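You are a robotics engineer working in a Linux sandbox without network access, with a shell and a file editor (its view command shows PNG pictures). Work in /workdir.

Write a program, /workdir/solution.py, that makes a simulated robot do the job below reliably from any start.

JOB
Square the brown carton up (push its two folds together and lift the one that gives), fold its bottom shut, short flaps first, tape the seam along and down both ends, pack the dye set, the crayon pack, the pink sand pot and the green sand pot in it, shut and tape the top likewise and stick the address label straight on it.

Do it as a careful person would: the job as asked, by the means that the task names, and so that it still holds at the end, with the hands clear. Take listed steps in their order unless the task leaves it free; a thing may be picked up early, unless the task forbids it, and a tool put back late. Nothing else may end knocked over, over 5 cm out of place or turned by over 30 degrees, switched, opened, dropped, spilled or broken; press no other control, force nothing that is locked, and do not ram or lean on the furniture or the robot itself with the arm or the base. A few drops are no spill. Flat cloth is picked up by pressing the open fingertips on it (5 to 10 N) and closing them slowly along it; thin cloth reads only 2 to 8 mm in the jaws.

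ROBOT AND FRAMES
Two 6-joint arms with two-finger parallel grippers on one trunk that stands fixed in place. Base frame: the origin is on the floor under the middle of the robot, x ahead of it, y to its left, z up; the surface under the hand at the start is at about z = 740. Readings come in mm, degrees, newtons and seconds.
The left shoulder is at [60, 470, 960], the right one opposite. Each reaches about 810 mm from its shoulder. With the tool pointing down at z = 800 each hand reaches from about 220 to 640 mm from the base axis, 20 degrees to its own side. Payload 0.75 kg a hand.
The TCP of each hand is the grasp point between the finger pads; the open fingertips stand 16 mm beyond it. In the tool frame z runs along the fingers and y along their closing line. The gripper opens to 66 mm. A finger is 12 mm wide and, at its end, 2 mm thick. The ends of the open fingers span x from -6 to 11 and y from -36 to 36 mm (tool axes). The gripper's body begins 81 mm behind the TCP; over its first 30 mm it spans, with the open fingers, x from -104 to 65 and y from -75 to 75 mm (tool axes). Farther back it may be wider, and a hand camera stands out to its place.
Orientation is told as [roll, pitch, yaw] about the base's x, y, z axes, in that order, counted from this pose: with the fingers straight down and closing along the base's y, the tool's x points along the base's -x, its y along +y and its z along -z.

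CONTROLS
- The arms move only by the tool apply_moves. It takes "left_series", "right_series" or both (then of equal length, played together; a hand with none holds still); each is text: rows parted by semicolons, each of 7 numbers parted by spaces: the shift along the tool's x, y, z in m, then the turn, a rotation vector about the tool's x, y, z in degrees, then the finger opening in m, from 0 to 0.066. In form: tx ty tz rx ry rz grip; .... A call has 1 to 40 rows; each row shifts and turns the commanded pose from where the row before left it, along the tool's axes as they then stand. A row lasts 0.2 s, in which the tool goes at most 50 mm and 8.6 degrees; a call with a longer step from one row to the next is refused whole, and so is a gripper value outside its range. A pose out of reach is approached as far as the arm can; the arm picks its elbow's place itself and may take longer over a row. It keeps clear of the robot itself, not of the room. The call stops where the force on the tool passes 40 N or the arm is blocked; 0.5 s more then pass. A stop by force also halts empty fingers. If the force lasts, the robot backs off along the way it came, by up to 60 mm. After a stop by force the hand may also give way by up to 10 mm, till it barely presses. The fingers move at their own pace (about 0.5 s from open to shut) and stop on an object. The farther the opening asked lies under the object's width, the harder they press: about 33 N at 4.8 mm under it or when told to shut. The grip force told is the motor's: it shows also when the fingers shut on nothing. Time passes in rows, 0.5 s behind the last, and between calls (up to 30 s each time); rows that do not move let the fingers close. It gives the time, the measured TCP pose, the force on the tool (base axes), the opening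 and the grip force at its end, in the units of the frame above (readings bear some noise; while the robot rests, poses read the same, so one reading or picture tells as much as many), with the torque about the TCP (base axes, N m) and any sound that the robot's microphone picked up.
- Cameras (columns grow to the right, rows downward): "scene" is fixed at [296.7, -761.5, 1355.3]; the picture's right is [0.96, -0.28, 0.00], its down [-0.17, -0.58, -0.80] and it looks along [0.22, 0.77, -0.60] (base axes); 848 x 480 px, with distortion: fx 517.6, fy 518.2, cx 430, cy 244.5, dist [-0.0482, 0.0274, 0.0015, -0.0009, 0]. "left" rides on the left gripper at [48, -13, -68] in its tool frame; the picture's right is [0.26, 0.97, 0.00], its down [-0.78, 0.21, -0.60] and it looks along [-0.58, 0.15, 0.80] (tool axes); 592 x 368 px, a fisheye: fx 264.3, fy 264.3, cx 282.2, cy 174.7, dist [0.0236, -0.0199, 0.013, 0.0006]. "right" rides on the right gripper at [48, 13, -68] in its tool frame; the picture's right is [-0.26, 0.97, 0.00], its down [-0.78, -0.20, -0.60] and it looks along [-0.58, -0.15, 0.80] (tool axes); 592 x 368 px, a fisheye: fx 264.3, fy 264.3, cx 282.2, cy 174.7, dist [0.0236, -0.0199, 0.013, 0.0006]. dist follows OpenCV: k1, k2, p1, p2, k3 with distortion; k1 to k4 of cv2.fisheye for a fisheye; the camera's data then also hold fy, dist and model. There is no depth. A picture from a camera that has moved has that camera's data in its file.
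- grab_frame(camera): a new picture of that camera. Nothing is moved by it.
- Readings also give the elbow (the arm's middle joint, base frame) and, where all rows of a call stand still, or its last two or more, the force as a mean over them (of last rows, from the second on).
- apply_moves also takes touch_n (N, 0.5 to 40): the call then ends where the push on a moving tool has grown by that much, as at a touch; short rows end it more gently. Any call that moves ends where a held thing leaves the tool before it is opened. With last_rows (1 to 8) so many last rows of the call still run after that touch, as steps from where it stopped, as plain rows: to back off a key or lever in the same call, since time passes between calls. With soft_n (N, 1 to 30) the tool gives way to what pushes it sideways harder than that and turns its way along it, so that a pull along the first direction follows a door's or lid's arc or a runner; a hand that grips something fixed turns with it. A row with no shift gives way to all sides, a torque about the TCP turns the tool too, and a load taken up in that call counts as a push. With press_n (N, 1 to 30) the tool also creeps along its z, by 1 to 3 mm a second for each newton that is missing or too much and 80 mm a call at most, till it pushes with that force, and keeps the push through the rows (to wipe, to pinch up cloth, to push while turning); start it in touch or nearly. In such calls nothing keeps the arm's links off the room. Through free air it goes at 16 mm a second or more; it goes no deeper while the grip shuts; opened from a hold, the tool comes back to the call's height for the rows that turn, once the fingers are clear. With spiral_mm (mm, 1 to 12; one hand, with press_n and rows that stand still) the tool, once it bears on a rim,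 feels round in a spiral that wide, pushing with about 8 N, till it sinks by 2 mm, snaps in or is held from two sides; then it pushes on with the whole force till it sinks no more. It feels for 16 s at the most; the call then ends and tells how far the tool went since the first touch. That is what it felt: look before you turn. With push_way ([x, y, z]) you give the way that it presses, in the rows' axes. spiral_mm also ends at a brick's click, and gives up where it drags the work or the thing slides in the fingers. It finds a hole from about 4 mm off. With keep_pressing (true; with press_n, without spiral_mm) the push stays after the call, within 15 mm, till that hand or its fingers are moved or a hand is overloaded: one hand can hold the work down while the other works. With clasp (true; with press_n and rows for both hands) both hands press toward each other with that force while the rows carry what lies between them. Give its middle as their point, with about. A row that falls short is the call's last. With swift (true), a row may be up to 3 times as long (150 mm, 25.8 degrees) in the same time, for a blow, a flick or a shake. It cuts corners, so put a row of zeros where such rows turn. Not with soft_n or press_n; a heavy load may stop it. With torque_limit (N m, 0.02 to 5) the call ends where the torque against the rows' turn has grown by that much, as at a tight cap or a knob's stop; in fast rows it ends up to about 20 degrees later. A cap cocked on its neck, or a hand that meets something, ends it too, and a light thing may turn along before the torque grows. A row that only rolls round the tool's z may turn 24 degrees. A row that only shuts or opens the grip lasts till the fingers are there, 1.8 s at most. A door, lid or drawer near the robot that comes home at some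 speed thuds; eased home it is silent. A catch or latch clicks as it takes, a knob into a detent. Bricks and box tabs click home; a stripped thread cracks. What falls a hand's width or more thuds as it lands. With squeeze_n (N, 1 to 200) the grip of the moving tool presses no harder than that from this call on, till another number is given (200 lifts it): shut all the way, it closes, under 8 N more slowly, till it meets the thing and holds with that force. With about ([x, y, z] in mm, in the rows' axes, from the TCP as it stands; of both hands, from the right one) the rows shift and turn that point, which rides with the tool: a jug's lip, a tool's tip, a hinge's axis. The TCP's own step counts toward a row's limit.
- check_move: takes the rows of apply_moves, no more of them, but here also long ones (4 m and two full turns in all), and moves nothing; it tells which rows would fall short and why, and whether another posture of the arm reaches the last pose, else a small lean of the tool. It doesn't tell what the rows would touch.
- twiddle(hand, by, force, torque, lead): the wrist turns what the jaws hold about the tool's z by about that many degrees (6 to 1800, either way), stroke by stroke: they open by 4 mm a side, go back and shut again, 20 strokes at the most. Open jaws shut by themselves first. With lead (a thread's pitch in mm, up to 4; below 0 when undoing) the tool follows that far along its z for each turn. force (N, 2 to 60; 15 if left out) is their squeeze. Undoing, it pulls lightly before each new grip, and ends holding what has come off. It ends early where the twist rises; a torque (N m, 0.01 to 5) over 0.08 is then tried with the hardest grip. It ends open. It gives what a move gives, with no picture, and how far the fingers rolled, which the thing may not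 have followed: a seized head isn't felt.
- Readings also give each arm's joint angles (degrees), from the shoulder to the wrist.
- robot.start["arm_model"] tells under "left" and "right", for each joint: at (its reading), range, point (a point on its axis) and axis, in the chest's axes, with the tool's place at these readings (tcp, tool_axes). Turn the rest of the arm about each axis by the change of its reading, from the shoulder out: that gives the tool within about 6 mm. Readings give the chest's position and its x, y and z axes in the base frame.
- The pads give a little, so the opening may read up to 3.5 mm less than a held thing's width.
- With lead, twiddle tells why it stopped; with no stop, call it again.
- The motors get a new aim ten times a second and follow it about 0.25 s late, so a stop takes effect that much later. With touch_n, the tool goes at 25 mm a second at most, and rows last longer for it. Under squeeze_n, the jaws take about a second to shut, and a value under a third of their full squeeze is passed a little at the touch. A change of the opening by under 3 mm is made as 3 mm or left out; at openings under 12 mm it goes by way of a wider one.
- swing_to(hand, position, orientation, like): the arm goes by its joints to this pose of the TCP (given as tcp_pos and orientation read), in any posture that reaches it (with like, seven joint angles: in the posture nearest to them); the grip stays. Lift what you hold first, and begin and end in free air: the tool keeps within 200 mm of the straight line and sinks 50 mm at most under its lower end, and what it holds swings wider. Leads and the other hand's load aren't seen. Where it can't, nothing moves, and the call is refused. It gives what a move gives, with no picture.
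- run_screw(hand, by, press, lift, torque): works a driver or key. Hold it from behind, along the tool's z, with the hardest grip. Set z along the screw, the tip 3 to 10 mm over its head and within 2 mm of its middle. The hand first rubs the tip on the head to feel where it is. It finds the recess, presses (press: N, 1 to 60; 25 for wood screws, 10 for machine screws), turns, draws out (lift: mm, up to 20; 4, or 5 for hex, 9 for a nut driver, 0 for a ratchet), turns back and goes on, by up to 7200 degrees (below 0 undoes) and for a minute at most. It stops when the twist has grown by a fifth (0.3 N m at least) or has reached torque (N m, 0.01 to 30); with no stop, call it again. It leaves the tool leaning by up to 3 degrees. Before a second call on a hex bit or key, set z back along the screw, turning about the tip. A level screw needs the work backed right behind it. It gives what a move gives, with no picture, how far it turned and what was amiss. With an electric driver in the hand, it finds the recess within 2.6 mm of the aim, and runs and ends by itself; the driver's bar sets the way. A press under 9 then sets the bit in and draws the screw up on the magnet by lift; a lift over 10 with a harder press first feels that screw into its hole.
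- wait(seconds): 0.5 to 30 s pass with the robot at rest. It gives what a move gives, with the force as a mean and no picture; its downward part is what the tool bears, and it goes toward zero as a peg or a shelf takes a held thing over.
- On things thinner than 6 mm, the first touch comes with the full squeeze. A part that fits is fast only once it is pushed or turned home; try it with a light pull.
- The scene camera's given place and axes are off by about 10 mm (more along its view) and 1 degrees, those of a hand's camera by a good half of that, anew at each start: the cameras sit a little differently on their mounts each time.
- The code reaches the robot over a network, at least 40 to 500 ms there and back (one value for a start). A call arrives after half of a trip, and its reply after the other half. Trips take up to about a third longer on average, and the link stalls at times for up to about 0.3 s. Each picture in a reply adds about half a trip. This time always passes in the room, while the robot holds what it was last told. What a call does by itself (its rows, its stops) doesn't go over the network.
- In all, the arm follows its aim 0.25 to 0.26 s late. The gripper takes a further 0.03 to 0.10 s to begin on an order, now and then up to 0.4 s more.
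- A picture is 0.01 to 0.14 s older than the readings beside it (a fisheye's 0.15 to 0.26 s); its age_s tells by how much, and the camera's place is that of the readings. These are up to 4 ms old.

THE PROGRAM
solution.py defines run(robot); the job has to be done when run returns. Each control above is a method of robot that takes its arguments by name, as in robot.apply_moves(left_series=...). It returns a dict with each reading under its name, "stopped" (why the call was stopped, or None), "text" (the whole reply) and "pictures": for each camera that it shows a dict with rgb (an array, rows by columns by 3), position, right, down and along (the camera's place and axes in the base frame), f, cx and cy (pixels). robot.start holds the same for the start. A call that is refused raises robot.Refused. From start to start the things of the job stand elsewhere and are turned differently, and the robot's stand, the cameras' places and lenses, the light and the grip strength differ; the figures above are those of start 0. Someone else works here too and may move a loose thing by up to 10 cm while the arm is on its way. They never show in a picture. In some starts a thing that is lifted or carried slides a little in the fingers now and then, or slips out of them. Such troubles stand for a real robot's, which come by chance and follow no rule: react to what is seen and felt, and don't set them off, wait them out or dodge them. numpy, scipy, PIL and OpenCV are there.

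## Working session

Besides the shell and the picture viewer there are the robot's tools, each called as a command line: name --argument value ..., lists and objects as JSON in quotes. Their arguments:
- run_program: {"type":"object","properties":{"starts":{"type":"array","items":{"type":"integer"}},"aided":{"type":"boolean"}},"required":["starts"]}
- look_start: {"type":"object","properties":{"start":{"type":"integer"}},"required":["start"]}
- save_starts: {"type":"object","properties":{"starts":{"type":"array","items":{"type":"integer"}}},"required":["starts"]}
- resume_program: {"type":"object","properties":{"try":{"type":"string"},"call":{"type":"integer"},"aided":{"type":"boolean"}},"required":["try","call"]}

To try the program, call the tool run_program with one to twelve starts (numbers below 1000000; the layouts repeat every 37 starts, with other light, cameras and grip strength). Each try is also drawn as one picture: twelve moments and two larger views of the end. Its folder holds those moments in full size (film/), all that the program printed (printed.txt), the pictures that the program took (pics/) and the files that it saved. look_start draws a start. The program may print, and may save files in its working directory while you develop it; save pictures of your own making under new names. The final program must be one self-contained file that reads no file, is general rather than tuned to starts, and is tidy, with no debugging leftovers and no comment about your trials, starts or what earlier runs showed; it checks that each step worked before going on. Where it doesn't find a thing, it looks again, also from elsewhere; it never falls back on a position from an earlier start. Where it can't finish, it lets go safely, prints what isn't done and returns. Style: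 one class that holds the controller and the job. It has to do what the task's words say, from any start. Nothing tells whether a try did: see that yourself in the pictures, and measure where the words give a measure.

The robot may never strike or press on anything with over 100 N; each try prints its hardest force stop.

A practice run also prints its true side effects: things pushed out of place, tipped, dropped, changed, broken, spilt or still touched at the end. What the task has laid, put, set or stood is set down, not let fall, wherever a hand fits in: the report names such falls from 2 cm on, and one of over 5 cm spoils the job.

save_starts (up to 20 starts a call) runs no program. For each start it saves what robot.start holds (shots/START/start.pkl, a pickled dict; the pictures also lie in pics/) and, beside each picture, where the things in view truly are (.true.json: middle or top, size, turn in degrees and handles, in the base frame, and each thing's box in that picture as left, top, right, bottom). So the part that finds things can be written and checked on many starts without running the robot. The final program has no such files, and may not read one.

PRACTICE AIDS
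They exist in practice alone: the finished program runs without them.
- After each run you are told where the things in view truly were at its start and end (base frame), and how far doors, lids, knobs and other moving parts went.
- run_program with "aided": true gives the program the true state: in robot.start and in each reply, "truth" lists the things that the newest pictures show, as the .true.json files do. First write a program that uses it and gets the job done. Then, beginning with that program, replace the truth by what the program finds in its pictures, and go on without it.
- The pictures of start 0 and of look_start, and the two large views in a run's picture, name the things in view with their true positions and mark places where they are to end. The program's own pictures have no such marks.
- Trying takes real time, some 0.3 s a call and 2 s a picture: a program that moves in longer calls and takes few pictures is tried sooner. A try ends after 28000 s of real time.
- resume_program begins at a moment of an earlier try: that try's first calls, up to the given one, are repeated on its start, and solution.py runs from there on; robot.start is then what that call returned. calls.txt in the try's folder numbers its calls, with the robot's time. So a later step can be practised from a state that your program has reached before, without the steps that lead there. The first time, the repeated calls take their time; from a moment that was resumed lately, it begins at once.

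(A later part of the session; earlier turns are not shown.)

```bash
cd /workdir; ls; cat solution.py | head -40; cat src/g_carton.py
```

```text
__pycache__
build.sh
cal
crop.py
ctl.py
dev.py
devsol.py
dry.py
e1.py
ed.py
endm.py
final_091.py
final_091_plus_order.py
gun1.py
guntest.py
job.py
last.sh
lay
lay.py
lg
lg2
lib.py
m2.py
mklay.py
mm.py
mont.py
off.py
ortho.py
ov.py
pics
plan.py
pm.py
runs
sc.py
shots
sm
solution.py
src
src_082
src_083
src_085
src_086
src_087
src_089
src_091
src_092
st
start0
steps.py
sweep.py
t.py
t2.py
t3.py
t4.py
t5.py
v
vis.py
why.py
xsq.py
import sys; sys.path.insert(0,'/workdir')
from xsq import *
def run(robot): guard(lambda r: go(r,('092_start260',97),[(30,42),(16,42),(23,42),(37,42),(42,42),(47,42)]),robot)

    # ------------------------------------------------------------------ the carton

    def set_carton(self, middle, yaw):
        self.middle, self.yaw = vec(*middle[:2], 0), yaw
        self.a, self.f = heading(yaw), heading(yaw + 90)

    def spot(self, u, v, z):
        return self.middle + u * self.a + v * self.f + z * Z

    def away(self, hand):
        return self.a if hand == "left" else -self.a

    def slide(self, hands, on):
        """Presses the fingertips on a thing and slides it; on(hand, t, lift) is a hand's waypoint at the share t of the way."""
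        def pressed(hand, t, lift, push):
            return {**on(hand, t, lift), "push": -push * Z}

        self.fly(*[on(h, 0, 60) if h in hands else self.rest(h) for h in HANDS], over=950)
        self.move(**{h: [on(h, 0, 12), pressed(h, 0, 0, 3), pressed(h, 0, 0, 7)] for h in hands}, step=8, hold=1)
        lift = {h: max(self.force(h)[2] - 19, 0) / 4 for h in hands}
        self.move(**{h: [pressed(h, t, lift[h], 7) for t in np.linspace(0, 1, 5)] for h in hands}, step=10, spin=3, hold=2)
        self.move(**{h: [pressed(h, 1, 15, 0), on(h, 1, 80)] for h in hands}, step=15)

    def drag(self, flat, place):
        """Slides the flat carton toward a place, with both hands if they reach it."""
        def on(hand, t, lift):
            swing, k = by * (t - .5), 1 if hand == "right" else -1
            p = flat["p"] + t * (place["p"] - flat["p"]) + k * spread * heading(swing - 90) + (10 + lift) * Z
            return goal(p, lean(heading(swing + 55 * k), 20), 66)

        hands, by = HANDS, np.clip(place["yaw"] - flat["yaw"], -45, 45)
        spread = 97 / max(abs(cos(flat["yaw"] + by / 2)), .65)
        if not all(self.reaches("left", g["p"], g["R"]) for g in (on("left", t, 0) for t in (0, .5, 1))):
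            hands, spread = HANDS[1:], 0
        self.slide(hands, on)
        self.set_carton(place["p"] - 75 * heading(flat["yaw"] + by), flat["yaw"] + by)

    def square_up(self):
        """Pushes the folds together, lifts the right one and holds the walls up till their creases have set, unless it slips."""
        a, near, far = self.a, self.spot(-110, 0, TABLE), self.spot(260, 0, TABLE)
        self.fly(goal(near - 10 * a + 55 * Z, lean(a, 30), 66), goal(far + 12 * a + 55 * Z, lean(-a, 42), 66), over=880)
        for _ in range(3):
            self.move(goal(near - 8 * a + 16 * Z), goal(far + 10 * a + 18 * Z), step=12)
            self.settle(*HANDS, tolerance=2.5)
            self.move(goal(near - 7 * a + Z), goal(far + 9 * a + 2 * Z), step=4)
            heights = vec(*(self.pose(h)[0][2] for h in HANDS))
            on_top = heights > TABLE + vec(9, 11)
            if not any(on_top):
                break
            near, far = near - 7 * on_top[0] * a, far + 7 * on_top[1] * a
        near[2], far[2] = heights
        self.check(not any(on_top), "the fingers aren't on the table beside the folds")
        self.state["right"]["way"] = np.zeros(6)
        self.move([goal(near - 4 * a, push=-10 * Z), goal(push=8 * a - 10 * Z), goal(push=14 * a - 10 * Z)],
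                  [goal(far, push=-2 * Z), goal(push=-10 * a - 2 * Z), goal(push=-20 * a - 2 * Z)], step=4)

        def fold(angle, **more):
            return goal(far + 150 * ((cos(angle) - 1) * a + sin(angle) * Z) - 3 * a - 7 * Z, **more)

        self.go("right", fold(12, push=-20 * a), step=4)
        if self.lack("right") < 22:
            self.move([goal(push=12 * a - 10 * Z), goal(push=8 * a - 8 * Z)], [fold(20, push=-13 * a), fold(30, push=-8 * a)], step=8)
            self.move(goal(push=6 * a - 3 * Z), [fold(40, push=-6 * a - 2 * Z), fold(50, push=-5 * a - 2 * Z)], step=10)
        if self.lack("right") < 15:
            self.go("left", goal(near + 2 * a + 11 * Z, lean(a, 52), push=4 * a), spin=4)
            self.move(goal(near - 6 * a + 11 * Z), [fold(t) for t in np.linspace(58, 95, 5)], step=12)
            self.call("wait", seconds=10)
            self.go("right", *[fold(t, push=O) for t in np.linspace(87, 30, 6)], goal(fold(30)["p"] + 30 * a), step=15)
        self.move([goal(near - 20 * a + 40 * Z, push=O), goal(near - 50 * a + 200 * Z, lean(a, 30))],
                  [goal(push=O), goal(fold(30)["p"] + 50 * a + 150 * Z)])

    def stand_up(self, slant, middle, yaw):
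        """Takes the open carton by its back bottom flap and stands it, bottom up, with its back wall where that will stay."""
        a, f, height = self.a, self.f, 5 + 150 * sin(slant)
        edge = self.spot(150 * cos(slant) - 50, -124, TABLE + height)

        def pitched(deg, swing=0):
            return turn(swing * Z) @ frame(cos(deg) * f - sin(deg) * Z, a) @ turn(-18 * Y)

        first = next((deg for deg in (35, 42) if self.reaches("right", edge, pitched(deg))), 49)
        self.fly(right=goal(edge + 7 * f + 80 * Z, pitched(first), 66), over=edge[2] + 110)
        self.go("right", goal(edge + 7 * f + 14 * Z), goal(edge + 28 * f), step=14)
        start = edge + 34 * f + (first - 9) * Z
        self.go("right", goal(start, grip=0), step=8, hold=2)
        self.check(1 < self.opening("right") < 8, "the flap of the open carton isn't in the fingers")
        swing = yaw - self.yaw
        self.set_carton(middle, yaw)
        end, path = self.spot(-50, WIDE - 2, 0), []
        for t in np.linspace(.13, 1, 6):
            tip = 90 * t ** .7
            p = start + (end - start) * t
            p[2] = TABLE + 222 * sin(tip) + (start[2] - TABLE) * cos(tip) + 4
            path.append(goal(p, pitched(first + (90 - first) * t, swing * t)))
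        self.go("right", *path, goal(end + 972 * Z), step=15, spin=4, hold=2)
        self.go("right", goal(grip=66), hold=2)
        self.go("right", goal(self.spot(10, WIDE - 2, 1018), lean(-self.a, 38)))

    def pinch(self, hand, u, v, rim, tilt, grip=50):
        """Holds a standing long flap, leaning to the hand's own side."""
        p = self.spot(u, v * (WIDE - 2), rim + 45)
        for R in (turn(roll * self.a) @ lean(self.away(hand), tilt + more) for roll in (0, 10, 20) for more in (0, 5, 10, 15)):
            above = p - 60 * R[:, 2] / -R[2, 2]
            if self.reaches(hand, p, R) and self.reaches(hand, above, R):
                break
        self.fly(**{hand: goal(above, R, grip)}, over=rim + 105)
        self.go(hand, goal(p), step=20)
        self.go(hand, goal(grip=0), hold=1)
        self.check(1 < self.opening(hand) < 8, "a long flap isn't in the fingers")

    def unpinch(self, hand):
        self.go(hand, goal(grip=40, push=O), hold=1)
        ahead = self.state[hand]["R"][:, 2]
        self.go(hand, goal(self.want(hand) + 55 * ahead / ahead[2]))

    def carry(self, middle, yaw):
        """Slides the carton, which the right hand holds by a flap, to another place, and sets that flap upright."""
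        swing, held = turn((yaw - self.yaw) * Z), self.want("right") - self.middle
        self.set_carton(middle, yaw)
        x, _, z = (swing @ self.state["right"]["R"]).T @ (np.eye(3) - np.outer(self.f, self.f))
        self.go("right", goal(middle + swing @ held, frame(z, x)), step=10, spin=3)

    def on_flap(self, end, rim, angle, along=44, off=5, push=0, v=30):
        """A waypoint off the outside of the short flap at the left (-1) or right end, folded by an angle."""
        outside = cos(angle) * end * self.a + sin(angle) * Z
        p = self.spot(end * (110 - along * sin(angle)), v, rim - 7 + along * cos(angle))
        return goal(p + off * outside, push=-push * outside)

    def strain(self):
        """By how much the hands lack their places relative to each other."""
        return size(self.pose("left")[0] - self.want("left") - self.pose("right")[0] + self.want("right"))

    def lock_square(self, shift):
        """Carries the slanting walls against two fingers, which square them, and folds the first flap between the long ones."""
        def on(*numbers):
            return self.on_flap(-1, rim, *numbers, v=17)

        rim, a, angles = RIM["bottom"], heading(SEAM), (0, 20, 40, 60, 80, 102)
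        self.pinch("right", 20, 1, rim, 30, 32)
        self.carry(self.station + shift * a, SEAM)
        self.set_carton(self.station, SEAM)
        self.fly(goal(on(0, 105, 36)["p"], lean(a, 50), 36), over=rim + 105)
        self.go("left", on(0, 60, 30), step=20)
        self.move(on(0, 60, 10, 2), goal(self.want("right") - shift * a, push=-3 * a), step=8)
        for push in (4, 6, 8):
            self.move([on(t, 60 - t / 9, 3, push * (1 - t / 200)) for t in angles], [goal(push=-push * cos(t / 1.5) * a) for t in angles], step=7)
            self.call("wait", seconds=4)
            folded = self.pose("left")[0][2] - self.want("left")[2] < 17
            self.move([on(55, 54, 12), on(10, 110) if folded else on(0, 62, 15)], goal(push=O), step=20)
            if folded:
                self.slant = 88
                return
        raise RuntimeError("the walls don't come square")

    def fold_short(self, hand, rim):
        """Folds the short flap on the hand's side well past level and holds it there till its crease has set."""
        end = -1 if hand == "left" else 1
        R = lean(self.f, 10)
        self.fly(**{hand: goal(self.on_flap(end, rim, 0, 105, 36)["p"], R, 0)}, over=rim + 105)
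        self.go(hand, self.on_flap(end, rim, 0, 58, 36), step=20)
        self.go(hand, *[self.on_flap(end, rim, t, max(44, 58 - t / 7), push=t / 30) for t in (0, 25, 55, 85, 115, 140, 158)], step=8)
        self.call("wait", seconds=9)
        self.check(self.lack(hand) < 24, "a short flap doesn't fold")
        self.go(hand, self.on_flap(end, rim, 130), self.on_flap(end, rim, 100), self.on_flap(end, rim, 60, 50, 15),
                self.on_flap(end, rim, 20, 110), step=20)

    def fold_long(self, rim):
        """Folds both long flaps near their middles, each against the other hand's hold, till their creases have set."""
        def sweep(*stations):
            self.move([goal(push=-18 * Z - .8 * n * f) for _, _, n in stations],
                      [goal(front + d * f + z * Z, push=n * f - max(5 - n, 0) * Z) for d, z, n in stations], step=8)

        a, f = self.a, self.f
        back, front, held = self.spot(-36, 77, rim - 2), self.spot(32, -77, rim - 2), not self.creased
        if held:
            self.pinch("right", 29, -1, rim, 38)
            self.go("right", goal(push=2 * f - 6 * Z))
        self.fly(goal(back + 35 * f + 105 * Z, lean(a, 48), 0), over=rim + 105)
        self.go("left", goal(back + 32 * f + 55 * Z), step=20)
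        self.go("left", *[goal(back - d * f + z * Z, push=-n * f - (5 - n) * Z)
                          for d, z, n in ((0, 54, 3), (22, 50, 5), (38, 36, 3), (45, 18, 1), (46, 3, 0))], step=8)
        self.check(self.wait_for(lambda: self.lack("left") < 20, 9), "the back flap doesn't fold")
        self.creased = True
        self.go("left", goal(back - 43 * f + 2 * Z, lean(a, 24)), goal(push=-18 * Z))
        if held:
            self.unpinch("right")
        else:
            self.fly(right=goal(front - 35 * f + 98 * Z, lean(-a, 43)), over=rim + 105)
        self.go("right", goal(front - 35 * f + 98 * Z, grip=0), goal(front - 30 * f + 58 * Z), step=20)
        sweep((0, 58, 3), (25, 55, 5), (42, 44, 4))
        for push in (7, 10):
            if self.strain() > 16:
                sweep((44, 46, push), (46, 40, push))
                self.call("wait", seconds=2)
        sweep((53, 26, 2), (51, 3, 0))
        self.go("right", goal(push=-10 * Z))
        self.call("wait", seconds=6)
        self.check(self.lack("right") < 20 and self.strain() < 26, "the front flap doesn't fold")
        self.go("right", goal(self.want("right") + 60 * Z, push=O), goal(self.spot(100, -130, rim + 150)))
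        self.go("left", goal(self.want("left") + 65 * Z, push=O), step=15)

    def hold_shut(self, rim):
        """Presses both long flaps down with the left hand's open fingers, one on each side of the seam."""
        p = self.spot(-80, 0, rim)
        self.fly(goal(p + 68 * Z, lean(self.a, 24), 66), over=rim + 60)
        self.settle("left")
        self.go("left", goal(p + 2 * Z, push=-8 * Z), goal(push=-16 * Z), step=10)
        self.check(abs(self.pose("left")[0][2] - rim) < 12, "the long flaps aren't down")

    def fold_shorts(self, rim):
        self.pinch("left", -70, 1, rim, 45)
        if self.opening("right") < 8:
            self.unpinch("right")
        self.fold_short("right", rim)
        self.pinch("right", 62, 1, rim, 38)
        self.unpinch("left")
        self.fold_short("left", rim)
        self.unpinch("right")

    def shut(self, side):
        """Folds one side of the carton shut, short flaps first."""
        def shorts():
            if side == "bottom":
                self.lock_square(120)
            self.fold_shorts(RIM[side])

        self.persist(shorts, 5, self.find_standing if side == "bottom" else lambda: self.find_carton("open"))
        self.creased = False
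        self.persist(lambda: self.fold_long(RIM[side]), 3, lambda: self.find_carton(side, 65))
```

```bash
cd /workdir; cat src/j_job.py; cat xsq.py; cat dev.py; cat build.sh; cat ed.py
```

```text
    # ------------------------------------------------------------------ the job

    def check(self, good, trouble):
        if not good:
            raise RuntimeError(trouble)

    def attempt(self, action):
        """Tells whether an action worked, and keeps its trouble if not."""
        try:
            action()
        except Exception as trouble:
            self.trouble = str(trouble)
            print(f"That didn't work: {trouble}")
            return False
        return True

    def persist(self, action, tries, look_again=None):
        """Tries an action till it works; after each failure the hands let go."""
        for left in reversed(range(tries)):
            if self.attempt(action):
                return
            self.check(left, self.trouble)
            self.let_go()
            if look_again:
                look_again()

    def let_go(self):
        """Puts the tape gun down, opens the fingers where they hold something and lifts both hands clear."""
        if self.lever["right"].any():
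            self.leave_gun()
        self.move(*[goal(grip=min(self.opening(h) + 25, 66), push=O) for h in HANDS], hold=2)
        self.fly(*[self.raised(h, self.state[h], self.want(h)[2] + 40) for h in HANDS], bend=0, step=15)
        self.fly(*map(self.rest, HANDS), over=1020)

    def take_stock(self):
        """Calibrates the arms and finds everything on the table."""
        views = self.survey()
        self.calibrate(views)
        self.balance(views)
        self.edges = self.table_edges(views)
        for name in LOOKS:
            if not self.locate(views, name):
                self.search("right" if name in ("tape gun", "flat carton") else "left", name)
        label, self.flat = self.things["label"], self.things.pop("flat carton")
        self.things["feeder"] = block(label["p"] + 26 * heading(label["yaw"] + 90), label["yaw"], (120, 118, 74))

    def fixtures(self):
        return [self.things[name] for name in ("label", "feeder", "tape gun")]

    def choose_station(self):
        """Where the carton is worked on, how far left of that it is packed, and where it lands for that. Gives the zones this takes."""
        def zone(u, v, length, width, swing=0):
            return block(self.spot(u, v, TABLE), SEAM + swing, (length, width, 99))

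        def room(*zones):
            return min(18, *(gap(corners(b, 7), zones) for b in self.fixtures()))

        found = []
        for x, y in product(range(350, 411, 10), range(-50, 21, 10)):
            self.set_carton(vec(x, y), SEAM)
            above = [(vec(*g["p"][:2], 943) - d * self.a, g["R"], d) for g in map(self.stowed, GOODS) for d in range(0, 120, 10)]
            aside = max((d + 10 for p, R, d in above if not self.reaches("left", p, R)), default=0)
            zones = [zone(0, 0, 280, 116, swing) for swing in (0, 45, 90, 135)]
            zones += [zone(30, 0, 400, 170), zone(-aside, 0, 240, 170), zone(-277, -24, 76, 68)]
            cost = abs(x - 378) / 4 + abs(y + 5) / 6 + max(self.edges[0] + 100 - x, 0) / 2 - 2 * room(*zones, zone(-220, 0, 30, 136))
            found.append((cost, x, y, aside, zones))
        _, x, y, self.aside, zones = min(found)
        self.station = vec(x, y, 0)
        self.set_carton(self.station, SEAM)
        self.open_carton = self.outline(-self.aside, RIM["open"], 14)
        self.landing = max((-self.aside, 0, 40, 80), key=lambda u: room(zone(u, 17, 526, 126)))
        return zones + [zone(self.landing, -11, 526, 66)]

    def squaring_ease(self, flat):
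        """How well the hands can square the carton up where it lies."""
        a, (x, y, _), fixed = heading(flat["yaw"]), flat["p"], self.fixtures()
        near, far = flat["p"] - 195 * a, flat["p"] + 197 * a
        room = min(gap(corners(b, 7), [flat]) for b in fixed)
        return (min(self.ease("left", fixed, goal(near, lean(a, 30), 66), goal(near + 11 * Z, lean(a, 52), 66)),
                    self.ease("right", fixed, goal(far, lean(-a, 42), 66)), 4 * room - 8, 13)
                - max(abs(flat["yaw"] + 90) - 7, 0) - max(abs(x - 440) - 35, 0) / 4 - max(self.edges[0] + 110 - x, -190 - y, 0) / 4)

    def choose_place(self):
        """Where the carton is squared up."""
        found = [(self.squaring_ease(self.flat), -1, self.flat)]
        for x, y, yaw in product(range(380, 481, 20), range(-240, -39, 20), (-97, -90, -83)):
            place = block(vec(x, y, TABLE), yaw, self.flat["dims"])
            cost = size(place["p"] - self.flat["p"]) / 60 + abs(yaw + 90) / 7 + abs(x - 440) / 40 + 3
            found.append((self.squaring_ease(place) - cost, len(found), place))
        return max(found)[2]

    def make_room(self):
        """Moves the goods out of the way of the carton and the hands."""
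        flat = self.flat
        self.place = place = self.choose_place()
        zones = [block(flat["p"] + t * (place["p"] - flat["p"]), flat["yaw"] + t * (place["yaw"] - flat["yaw"]), (380, 250, 99))
                 for t in np.linspace(0, 1, 5)]
        zones += self.choose_station() + [{**place, "dims": vec(680, 110, 99)}]
        for _ in range(16):
            amiss = [name for name in GOODS if gap(corners(self.things[name], 4), zones[1:]) < 3
                     or self.packing_grip(name, self.things[name])[0] < 0]
            if not amiss:
                return
            self.clear(sorted(amiss, key=lambda name: 6 * ("pot" in name) - self.parking_grip(name, self.things[name])[0]), zones)
        raise RuntimeError("the goods don't get out of the way")

    def open_up(self):
        """Slides the flat carton to its place, opens it and stands it up."""
        self.set_carton(self.flat["p"] - 75 * heading(self.flat["yaw"]), self.flat["yaw"])
        for _ in range(12):
            self.slant = self.find_carton("lying", self.slant)
            self.flat = {**self.flat, "p": self.spot(75, 0, TABLE), "yaw": self.yaw}
            if self.slant > 20:
                self.stand_up(self.slant, np.minimum(self.station, 385) + 120 * heading(SEAM), SEAM)
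                return
            if size(self.flat["p"] - self.place["p"]) > 15 or abs(self.yaw - self.place["yaw"]) > 4:
                self.drag(self.flat, self.place)
            else:
                self.square_up()
                self.slant = 30
        raise RuntimeError("the carton doesn't open")

    def find_standing(self):
        self.slant = self.find_carton("standing", self.slant)

    def erect(self):
        """Opens the carton and stands it up, bottom up. If it slips on the way, it may have landed either way."""
        for _ in range(5):
            if not self.attempt(self.open_up):
                self.let_go()
            if self.attempt(self.find_standing):
                return
        raise RuntimeError("the carton doesn't stand")

    def fill(self):
        """Turns the carton over and packs it."""
        self.persist(self.lift_carton, 3)
        self.turn_over(self.station + self.landing * heading(SEAM))
        if self.landing + self.aside:
            self.shove("right", self.landing + self.aside)
        self.find_open()
        for name in STOWED:
            self.pack(name)
        del self.things["carton"]
        if self.aside:
            self.shove("left", self.aside)
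        self.find_carton("open")

    def steps(self):
        return [("finding the things", self.take_stock), ("making room", self.make_room), ("squaring the carton up", self.erect),
                ("folding the bottom", lambda: self.shut("bottom")), ("taping the bottom", lambda: self.tape("bottom")),
                ("packing", self.fill), ("folding the top", lambda: self.shut("top")), ("taping the top", lambda: self.tape("top")),
                ("putting the tape gun back", self.restore_gun), ("sticking the label on", self.label)]

    def work(self):
        """Does the steps in their order, as far as they succeed, and takes the hands away."""
        steps = self.steps()
        while steps and self.attempt(steps[0][1]):
            steps.pop(0)
        print("Not done: " + ", ".join(name for name, _ in steps) if steps else "The carton is packed, taped and labelled.")
        self.attempt(self.let_go)


def run(robot):
    Packer(robot).work()
import sys; sys.path.insert(0,'/workdir')
from dev import *
def trial(s,ll,rl,down=10,top=30):
    t=s.T['brown carton']; s.set_carton(vec(*t['centre'])+s.gauge0,t['yaw'])
    a, near, far = s.a, s.spot(-110, 0, TABLE), s.spot(260, 0, TABLE); s.verbose=0
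    s.move(goal(near - 14 * a + 40 * Z, lean(a, ll), 66), goal(far + 14 * a + 40 * Z, lean(-a, rl), 66))
    s.move(goal(near - 10 * a + 16 * Z), goal(far + 12 * a + 18 * Z), step=12); s.settle(*HANDS, tolerance=2.5)
    s.move(goal(near - 9 * a + Z), goal(far + 11 * a + 2 * Z), step=4)
    near[2],far[2]=(s.pose(h)[0][2] for h in HANDS); s.state["right"]["way"] = np.zeros(6)
    s.move([goal(near - 4 * a, push=-down * Z), goal(push=4 * a - down * Z)],[goal(far, push=-2 * Z), goal(push=-10 * a - 2 * Z)], step=4)
    s.go('right',goal(far + 150 * ((cos(12) - 1) * a + sin(12) * Z) - 3 * a - 7 * Z,push=-10*a),step=4)
    out=[]
    for F in range(10,top+1,3):
        s.move(goal(push=(F-6)*a-down*Z),goal(push=-F*a),hold=1)
        t=s.T['brown carton']; w=s.T['brown carton left wall']['now']
        out.append('%d:w%.1f t%.1f(%.0f/%.0f)'%(F,w,t['tilt'],s.force('left')@a,s.force('right')@a))
        if w>9 or s.lack('right')>22: break
    print('VAR',ll,rl,down,'z %.0f %.0f'%(near[2],far[2]),'gapL %.1f'%((s.pose('left')[0]-vec(*t['centre'])-s.gauge0)@a+110),*out)
    s.move(goal(push=2*a-down*Z),goal(push=-6*a)); s.go('right',goal(far+2*Z,push=-4*a),step=5)
    s.move([goal(near-12*a+3*Z,push=O),goal(near-14*a+40*Z)],[goal(far+14*a+3*Z,push=O),goal(far+14*a+40*Z)],step=10)
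def go(robot,st,V):
    s=D(robot,st); s.gauge0=vec(0,-3,0)
    s.set_carton(vec(*s.T['brown carton']['centre']),s.T['brown carton']['yaw']); a=s.a
    s.fly(goal(s.spot(-125,0,800),lean(a,30),66),goal(s.spot(275,0,800),lean(-a,42),66),over=880)
    for v in V:
        try: trial(s,*v)
        except RuntimeError as e: print('VAR',v,'ERR',e); s.let_go(); s.fly(goal(s.spot(-125,0,800),lean(a,30),66),goal(s.spot(275,0,800),lean(-a,42),66),over=880)
"""dev wrapper round job.Packer: logging, truth, states"""
import sys,os,pickle,time,traceback,subprocess
sys.path.insert(0,'/workdir')
from job import *
import job
np.set_printoptions(precision=1,suppress=True,linewidth=200)
DRY=bool(os.environ.get('DRY'))
CAL9={'left':vec(1.11,.45,-.46,-2.86,-1.78,.58,2.4,3.07,-.39,.43,-.1,-.06),'right':vec(.39,.48,-.6,-1.98,-.66,2.39,9.97,1.57,-7.78,.44,-.07,.1)}
def cloud(h,st):
    p,R,e,w=forward(h,st['q']); P=np.vstack([fingers(st['grip']),BODY])@R.T+p
    return P,np.vstack([np.linspace(p-130*R[:,2],w,4),np.linspace(w,e,10)])
GP=np.vstack(GUN+[box(-42,135,-58,24,-29,-29)[:6]])-vec(-39,-17,-20)
TMAX=1750; STATES={}; T0=time.time()
def load_state(state):
    if isinstance(state,tuple): return pickle.loads(pickle.load(open(f'/workdir/runs/{state[0]}/states.pkl','rb'))[state[1]])
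    return pickle.load(open(f'/workdir/st/{state}.pkl','rb'))
class D(Packer):
    verbose=1
    def __init__(s,robot,state=None):
        if not DRY: sys.stdout=open('log.txt','w',buffering=1)
        s.n=0; s.T={}; s.last=''
        Packer.__init__(s,robot); s.note(robot.start)
        if state: s.__dict__.update(load_state(state)); s.__dict__.pop('verbose',0)
        if isinstance(state,tuple): s.n=state[1]
    def note(s,r):
        for t in r.get('truth',[]):
            n=t['name']
            if n=='sand pot':
                old=[k for k in s.T if k.startswith('sand pot')]; near=sorted((size(vec(*s.T[k]['centre'])-t['centre']),k) for k in old)
                n=near[0][1] if near and (near[0][0]<30 or len(old)>1) else 'sand pot %d'%len(old)
            s.T[n]=t
    def where(s):
        return next((f'{x.name}:{x.lineno}' for x in traceback.extract_stack()[::-1] if x.name not in('where','call','move','go','fly','plan','check','settle','sight_gun','gun_sits','show','raised','wrapper','look')),'')
    def plan(s,paths,*a,**k):
        S=Packer.plan(s,paths,*a,**k)
        if DRY:
            w=set(); n=len(next(iter(S.values())))
            for i in range(n):
                C={h:cloud(h,S[h][i] if h in S else s.state[h]) for h in HANDS}; d=lambda A,B:np.linalg.norm(A[:,None]-B[None],axis=2).min()
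                g=min(d(C['left'][0],C['right'][0])-8,d(C['left'][0],C['right'][1])-40,d(C['left'][1],C['right'][0])-40,d(C['left'][1],C['right'][1])-75)
                if g<15: w.add('HANDS NEAR %d'%(g//10*10))
                for h in S:
                    q=S[h][i]['q']; wr=forward(h,q)[3]
                    if q[2]<BENT-6: w.add(h+' STRETCHED')
                    if spare(q)<2: w.add(h+' LIMIT')
                    if abs(q[4])<10 and not (len(a)>2 and a[2] is not None): w.add(h+' SINGULAR')
                    if gap(C[h][0],[DECK])<15 or (wr[0]<212 and wr[2]<880): w.add(h+' DECK')
                    if C[h][0][20:,2].min()<745: w.add(h+' TABLE')
                    if h=='right' and s.lever[h].any() and not s.where().startswith(('take_gun','set_down','leave_gun')):
                        P=S[h][i]['p']+GP@(S[h][i]['R']@GUN_AXES).T
                        if P[:,2].min()<TABLE+22: w.add('GUN LOW %d'%((P[:,2].min()-TABLE)//5*5))
                        if gap(P,s.others())<30: w.add('GUN NEAR THING')
            if hasattr(s,'W'): s.W|={x+'@'+s.where().split(':')[0] for x in w}
            elif w or os.environ.get('Q'): print('  ',s.where(),n,*sorted(w),*[np.round(S[h][-1]['q']).astype(int) for h in S])
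        return S
    def check(s,good,trouble):
        if not DRY: Packer.check(s,good,trouble)
    def call(s,name,**kw):
        r=Packer.call(s,name,**kw); s.n+=1; s.note(r)
        if DRY: return r
        if s.reply['time_s']>TMAX: raise TimeoutError('time cap')
        STATES[s.n]=pickle.dumps({**{k:v for k,v in s.__dict__.items() if k not in('robot','views','reply')},'reply':{k:v for k,v in s.reply.items() if k not in('pictures','truth')}})
        if name in('apply_moves','wait'):
            if s.verbose or r['stopped']:
                print(f"[{s.n}|{s.reply['time_s']:.0f}] {s.where()}",*[s.show(h) for h in HANDS if h+'_series' in kw],(r['stopped'] or '')[:130]+s.roller(),r.get('heard',''),end=''); c=s.cartons(); print('' if c==s.last else ' | '+c); s.last=c
            x={k:r[k] for k in r if not k.startswith(('left','right','chest','stopped in')) and k not in('stopped','text','time_s','truth','pictures','stops so far','heard')}
            if x and name!='wait': print('     ',str(x)[:160])
        return r
    def show(s,h):
        p,R=s.pose(h); i=lambda v:','.join('%.0f'%x for x in v); return f"{h[0]} {i(p)} e {i(p-s.want(h))} g{s.opening(h):.0f} F{size(s.force(h)):.0f}"
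    def cartons(s):
        o=[f"{''.join(w[0] for w in k.split()[2:])}{t['now']:.0f}" for k,t in s.T.items() if k.startswith('brown carton ') and 'now' in t and abs(t['now'])>3.5 and k[13:] not in('back wall','right wall')]
        t=s.T.get('brown carton')
        if not t or 'brown carton back wall' not in s.T: return ''
        return '%.0f,%.0f,%.0f y%.0f t%.0f '%(*(vec(*t['centre'])+s.T['brown carton back wall']['centre'])/2,t['yaw'],t['tilt'])+' '.join(sorted(o))
    def save(s,name):
        if DRY: return
        pickle.dump({k:v for k,v in s.__dict__.items() if k not in('robot','views')},open(f'/workdir/st/{name}.pkl','wb')); print('SAVED',name,'call',s.n,os.getcwd())
    def pic(s,cam): return s.call('grab_frame',camera=cam)['pictures'][cam]
    def take_stock(s):
        if DRY:
            s.things,s.edges=pickle.load(open(f'/workdir/lay/{s.robot.arg}.pkl','rb')); s.things['tape gun']['lie']=FLAT; label,s.flat=s.things['label'],s.things.pop('flat carton')
            s.things['feeder']=block(label['p']+26*heading(label['yaw']+90),label['yaw'],(120,118,74)); return
        s.verbose=0; Packer.take_stock(s); s.verbose=1; pickle.dump(({**s.things,'flat carton':s.flat},s.edges),open('lay.pkl','wb')); print('EDGES',s.edges,'ERR',s.error)
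    def choose_station(s):
        z=Packer.choose_station(s); s.zones=z; print('STATION',s.station,s.aside,s.landing); return z
    def choose_place(s):
        p=Packer.choose_place(s); f=s.flat; s.place=dict(p); print('PLACE',vec(*f['p'][:2],f['yaw']),'->',vec(*p['p'][:2],p['yaw'])); return p
    def park(s,n,z):
        a=s.things[n]['p']; s.zones=z; Packer.park(s,n,z); print('PARKED',n,a[:2],s.things[n]['p'][:2])
    def go_on(s,first=0,last=99):
        for i,(n,f) in enumerate(s.steps()):
            if first<=i<=last:
                if not DRY: print('STEP',i,n,'call',s.n,'wall %.0f cpu %.0f'%(time.time()-T0,time.process_time()))
                f()
        s.let_go()
        if not DRY: print('END call',s.n)
    def tfind(s,name):
        if name=='flat carton':
            t=s.T['brown carton']; return block(vec(*t['centre'][:2],TABLE)+75*heading(t['yaw']),t['yaw'],SIZES[name])
        t=s.T[{'tape gun':'red tape gun','pink sand pot':'sand pot 0','green sand pot':'sand pot 1','label':'address label'}.get(name,name)]
        b=block(vec(*t['centre'][:2],TABLE),t['yaw'],SIZES[name])
        return b
    def find_carton(s,form,angle=0,hands=HANDS):
        if DRY:
            rg=np.random.default_rng(s.n+int(os.environ.get('SEED',0))*1000); J=float(os.environ.get('JIT',0))
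            jit=J*rg.uniform(-1,1,4)*{'lying':(5,5,2,2),'standing':(22,22,14,4),'bottom':(12,12,8,0),'top':(12,12,8,0),'open':(12,12,5,0)}[form]
            s.fit=lambda v,c,sh,g,st:(vec(*g)+(jit if len(g)==4 else 0),1,1); s.look=lambda h:None
            return Packer.find_carton(s,form,angle,hands)
        g=(*s.middle[:2],s.yaw); a=Packer.find_carton(s,form,angle,hands); t=s.T['brown carton']; b=vec(*s.T['brown carton back wall']['centre']); yaw=s.yaw+wrap(t['yaw']-s.yaw,180)
        c=vec(*t['centre']) if form=='lying' else b-76.75*heading(yaw+90) if form=='standing' else (b+t['centre'])/2
        s.gauge=(s.middle-c)*(1,1,0); print('   CARTON',form,'guess',vec(*g),'seen',vec(*s.middle[:2],s.yaw,a),'err',vec(*(s.middle-c)[:2],s.yaw-yaw),'share %.2f'%s.share,s.cartons())
        if form=='open': print('   GOODS',*[f"{k} {(vec(*g['centre'])-c)@heading(s.yaw):.0f},{(vec(*g['centre'])-c)@s.f:.0f},{g['centre'][2]-740:.0f} y{wrap(g['yaw']-s.yaw-90,180):.0f} t{g.get('tilt',0):.0f};" for k,g in s.T.items() if k.startswith(('sand pot','dye set','crayon pack')) and 'yaw' in g])
        return a
    def fit(s,*a):
        r=Packer.fit(s,*a); s.share=r[1]; s.best=r[0]; s.fits=getattr(s,'fits',[])[-4:]+['%d/%.2f'%(r[2]/100,r[1])]
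        if a[1]=='white' and not a[3][0]: print('   LABEL ON',r)
        return r
    def locate(s,views,name,*a):
        if DRY: return s.things.setdefault(name,s.gun_home)
        b=Packer.locate(s,views,name,*a)
        if b is None: print('   NOT SEEN',name,'%.2f'%s.share); return b
        try: t=min((s.tfind(n) for n in ([name] if 'pot' not in name else list(GOODS)[:2])),key=lambda t:size(t['p']-b['p'])); e=vec(*(b['p']-t['p'])[:2],0 if 'pot' in name else wrap(b['yaw']-t['yaw'],180))
        except KeyError: e=None
        print('   SEEN',name,vec(*b['p'][:2],b['yaw']),'err',e,*((b['lie'],'tilt',s.T.get('red tape gun',{}).get('tilt'),*s.fits) if name=='tape gun' and not a else ('%.2f'%s.share,))); return b
    def look(s,h):
        if DRY: return None
        v=Packer.look(s,h)
        if s.verbose: pickle.dump((v,s.T,{k:x for k,x in s.__dict__.items() if k in('error','things','state','middle','yaw','lever','grey','edges')},s.where(),s.pose('right')),open(f"{s.n:03d}_{h}.pkl",'wb'))
        return v
    def sight_gun(s):
        if DRY: s.lever['right']=GUN_AXES@(ROLLER+float(os.environ.get('JIT',0))*np.random.default_rng(s.n).choice([-13,23])*Z); return
        try: Packer.sight_gun(s)
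        finally: print('   LEVER',GUN_AXES.T@s.lever['right'],'%.2f'%s.share,s.roller())
    def check_grip(s,h,n,t):
        if DRY: return
        s.check(s.holds(h),"not in the fingers")
        try: Packer.check_grip(s,h,n,t)
        finally: print('   GRIP',n,s.best,'%.2f'%s.share)
    def holds(s,h): return s.state[h]['grip']==0 if DRY else Packer.holds(s,h)
    def attempt(s,f):
        try: f()
        except RuntimeError as t:
            if DRY and 'room for' not in str(t) and 'no hand' not in str(t): raise
            s.trouble=str(t); print('TROUBLE',s.n,str(t)[:100],[f"{x.name}:{x.lineno}" for x in traceback.extract_tb(t.__traceback__) if x.name not in('attempt','<lambda>','move','go','fly','check','halt','persist')][-2:])
            if not DRY: s.pic('scene')
            return False
        return True
    def roller(s):
        if DRY or 'red tape gun' not in s.T or not s.lever['right'].any(): return ''
        G,R=s.gunpose(GUN_AXES); r=G+R@vec(141,-50,0); p,T=s.pose('right'); t=s.T['brown carton']; a=heading(s.yaw+wrap(t['yaw']-s.yaw,180))
        d=r-(vec(*t['centre'])+s.T['brown carton back wall']['centre'])/2-49.75*Z
        return ' roller %.0f,%.0f,%.0f RO %.0f,%.0f,%.0f'%(d@a,d@np.cross(Z,a),d[2],*GUN_AXES.T@T.T@(r-p))
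    def gunpose(s,Rtg):
        from scipy.optimize import least_squares
        t=s.T['red tape gun']; G=vec(*t['centre']); hd=vec(*t['handles'][0])-G; R0=s.pose('right')[1]@Rtg
        def f(x):
            R=turn(x)@R0; return np.r_[R@vec(-93.4,-17,0)-hd,np.degrees(np.arccos(np.clip(R[2,2],-1,1)))-t['tilt'],np.hypot(*R[:2,0])*wrap(bearing(R[:,0])-t['yaw'])]
        return G,turn(least_squares(f,np.zeros(3)+.01).x)@R0
def guard(f,robot):
    if DRY: return f(robot)
    try: f(robot)
    except Exception as e:
        print('FAIL',repr(e),[f"{x.name}:{x.lineno}" for x in traceback.extract_tb(e.__traceback__)][1:6]); robot.grab_frame(camera='scene')
    pickle.dump(STATES,open('states.pkl','wb'))
#!/bin/bash
cat /workdir/src/*.py > /workdir/job.py
def sub(f,a,b,n=1):
    f=f if '.' in f else 'src/'+[x for x in __import__('os').listdir('src') if x[0]==f][0]
    s=open(f).read(); assert s.count(a)>=1,(f,a); open(f,'w').write(s.replace(a,b) if n==0 else s.replace(a,b,n))
def between(f,a,b,new):
    f=f if '.' in f else 'src/'+[x for x in __import__('os').listdir('src') if x[0]==f][0]
    s=open(f).read(); i=s.index(a); j=s.index(b,i) if b else len(s); open(f,'w').write(s[:i]+new+s[j:])
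```

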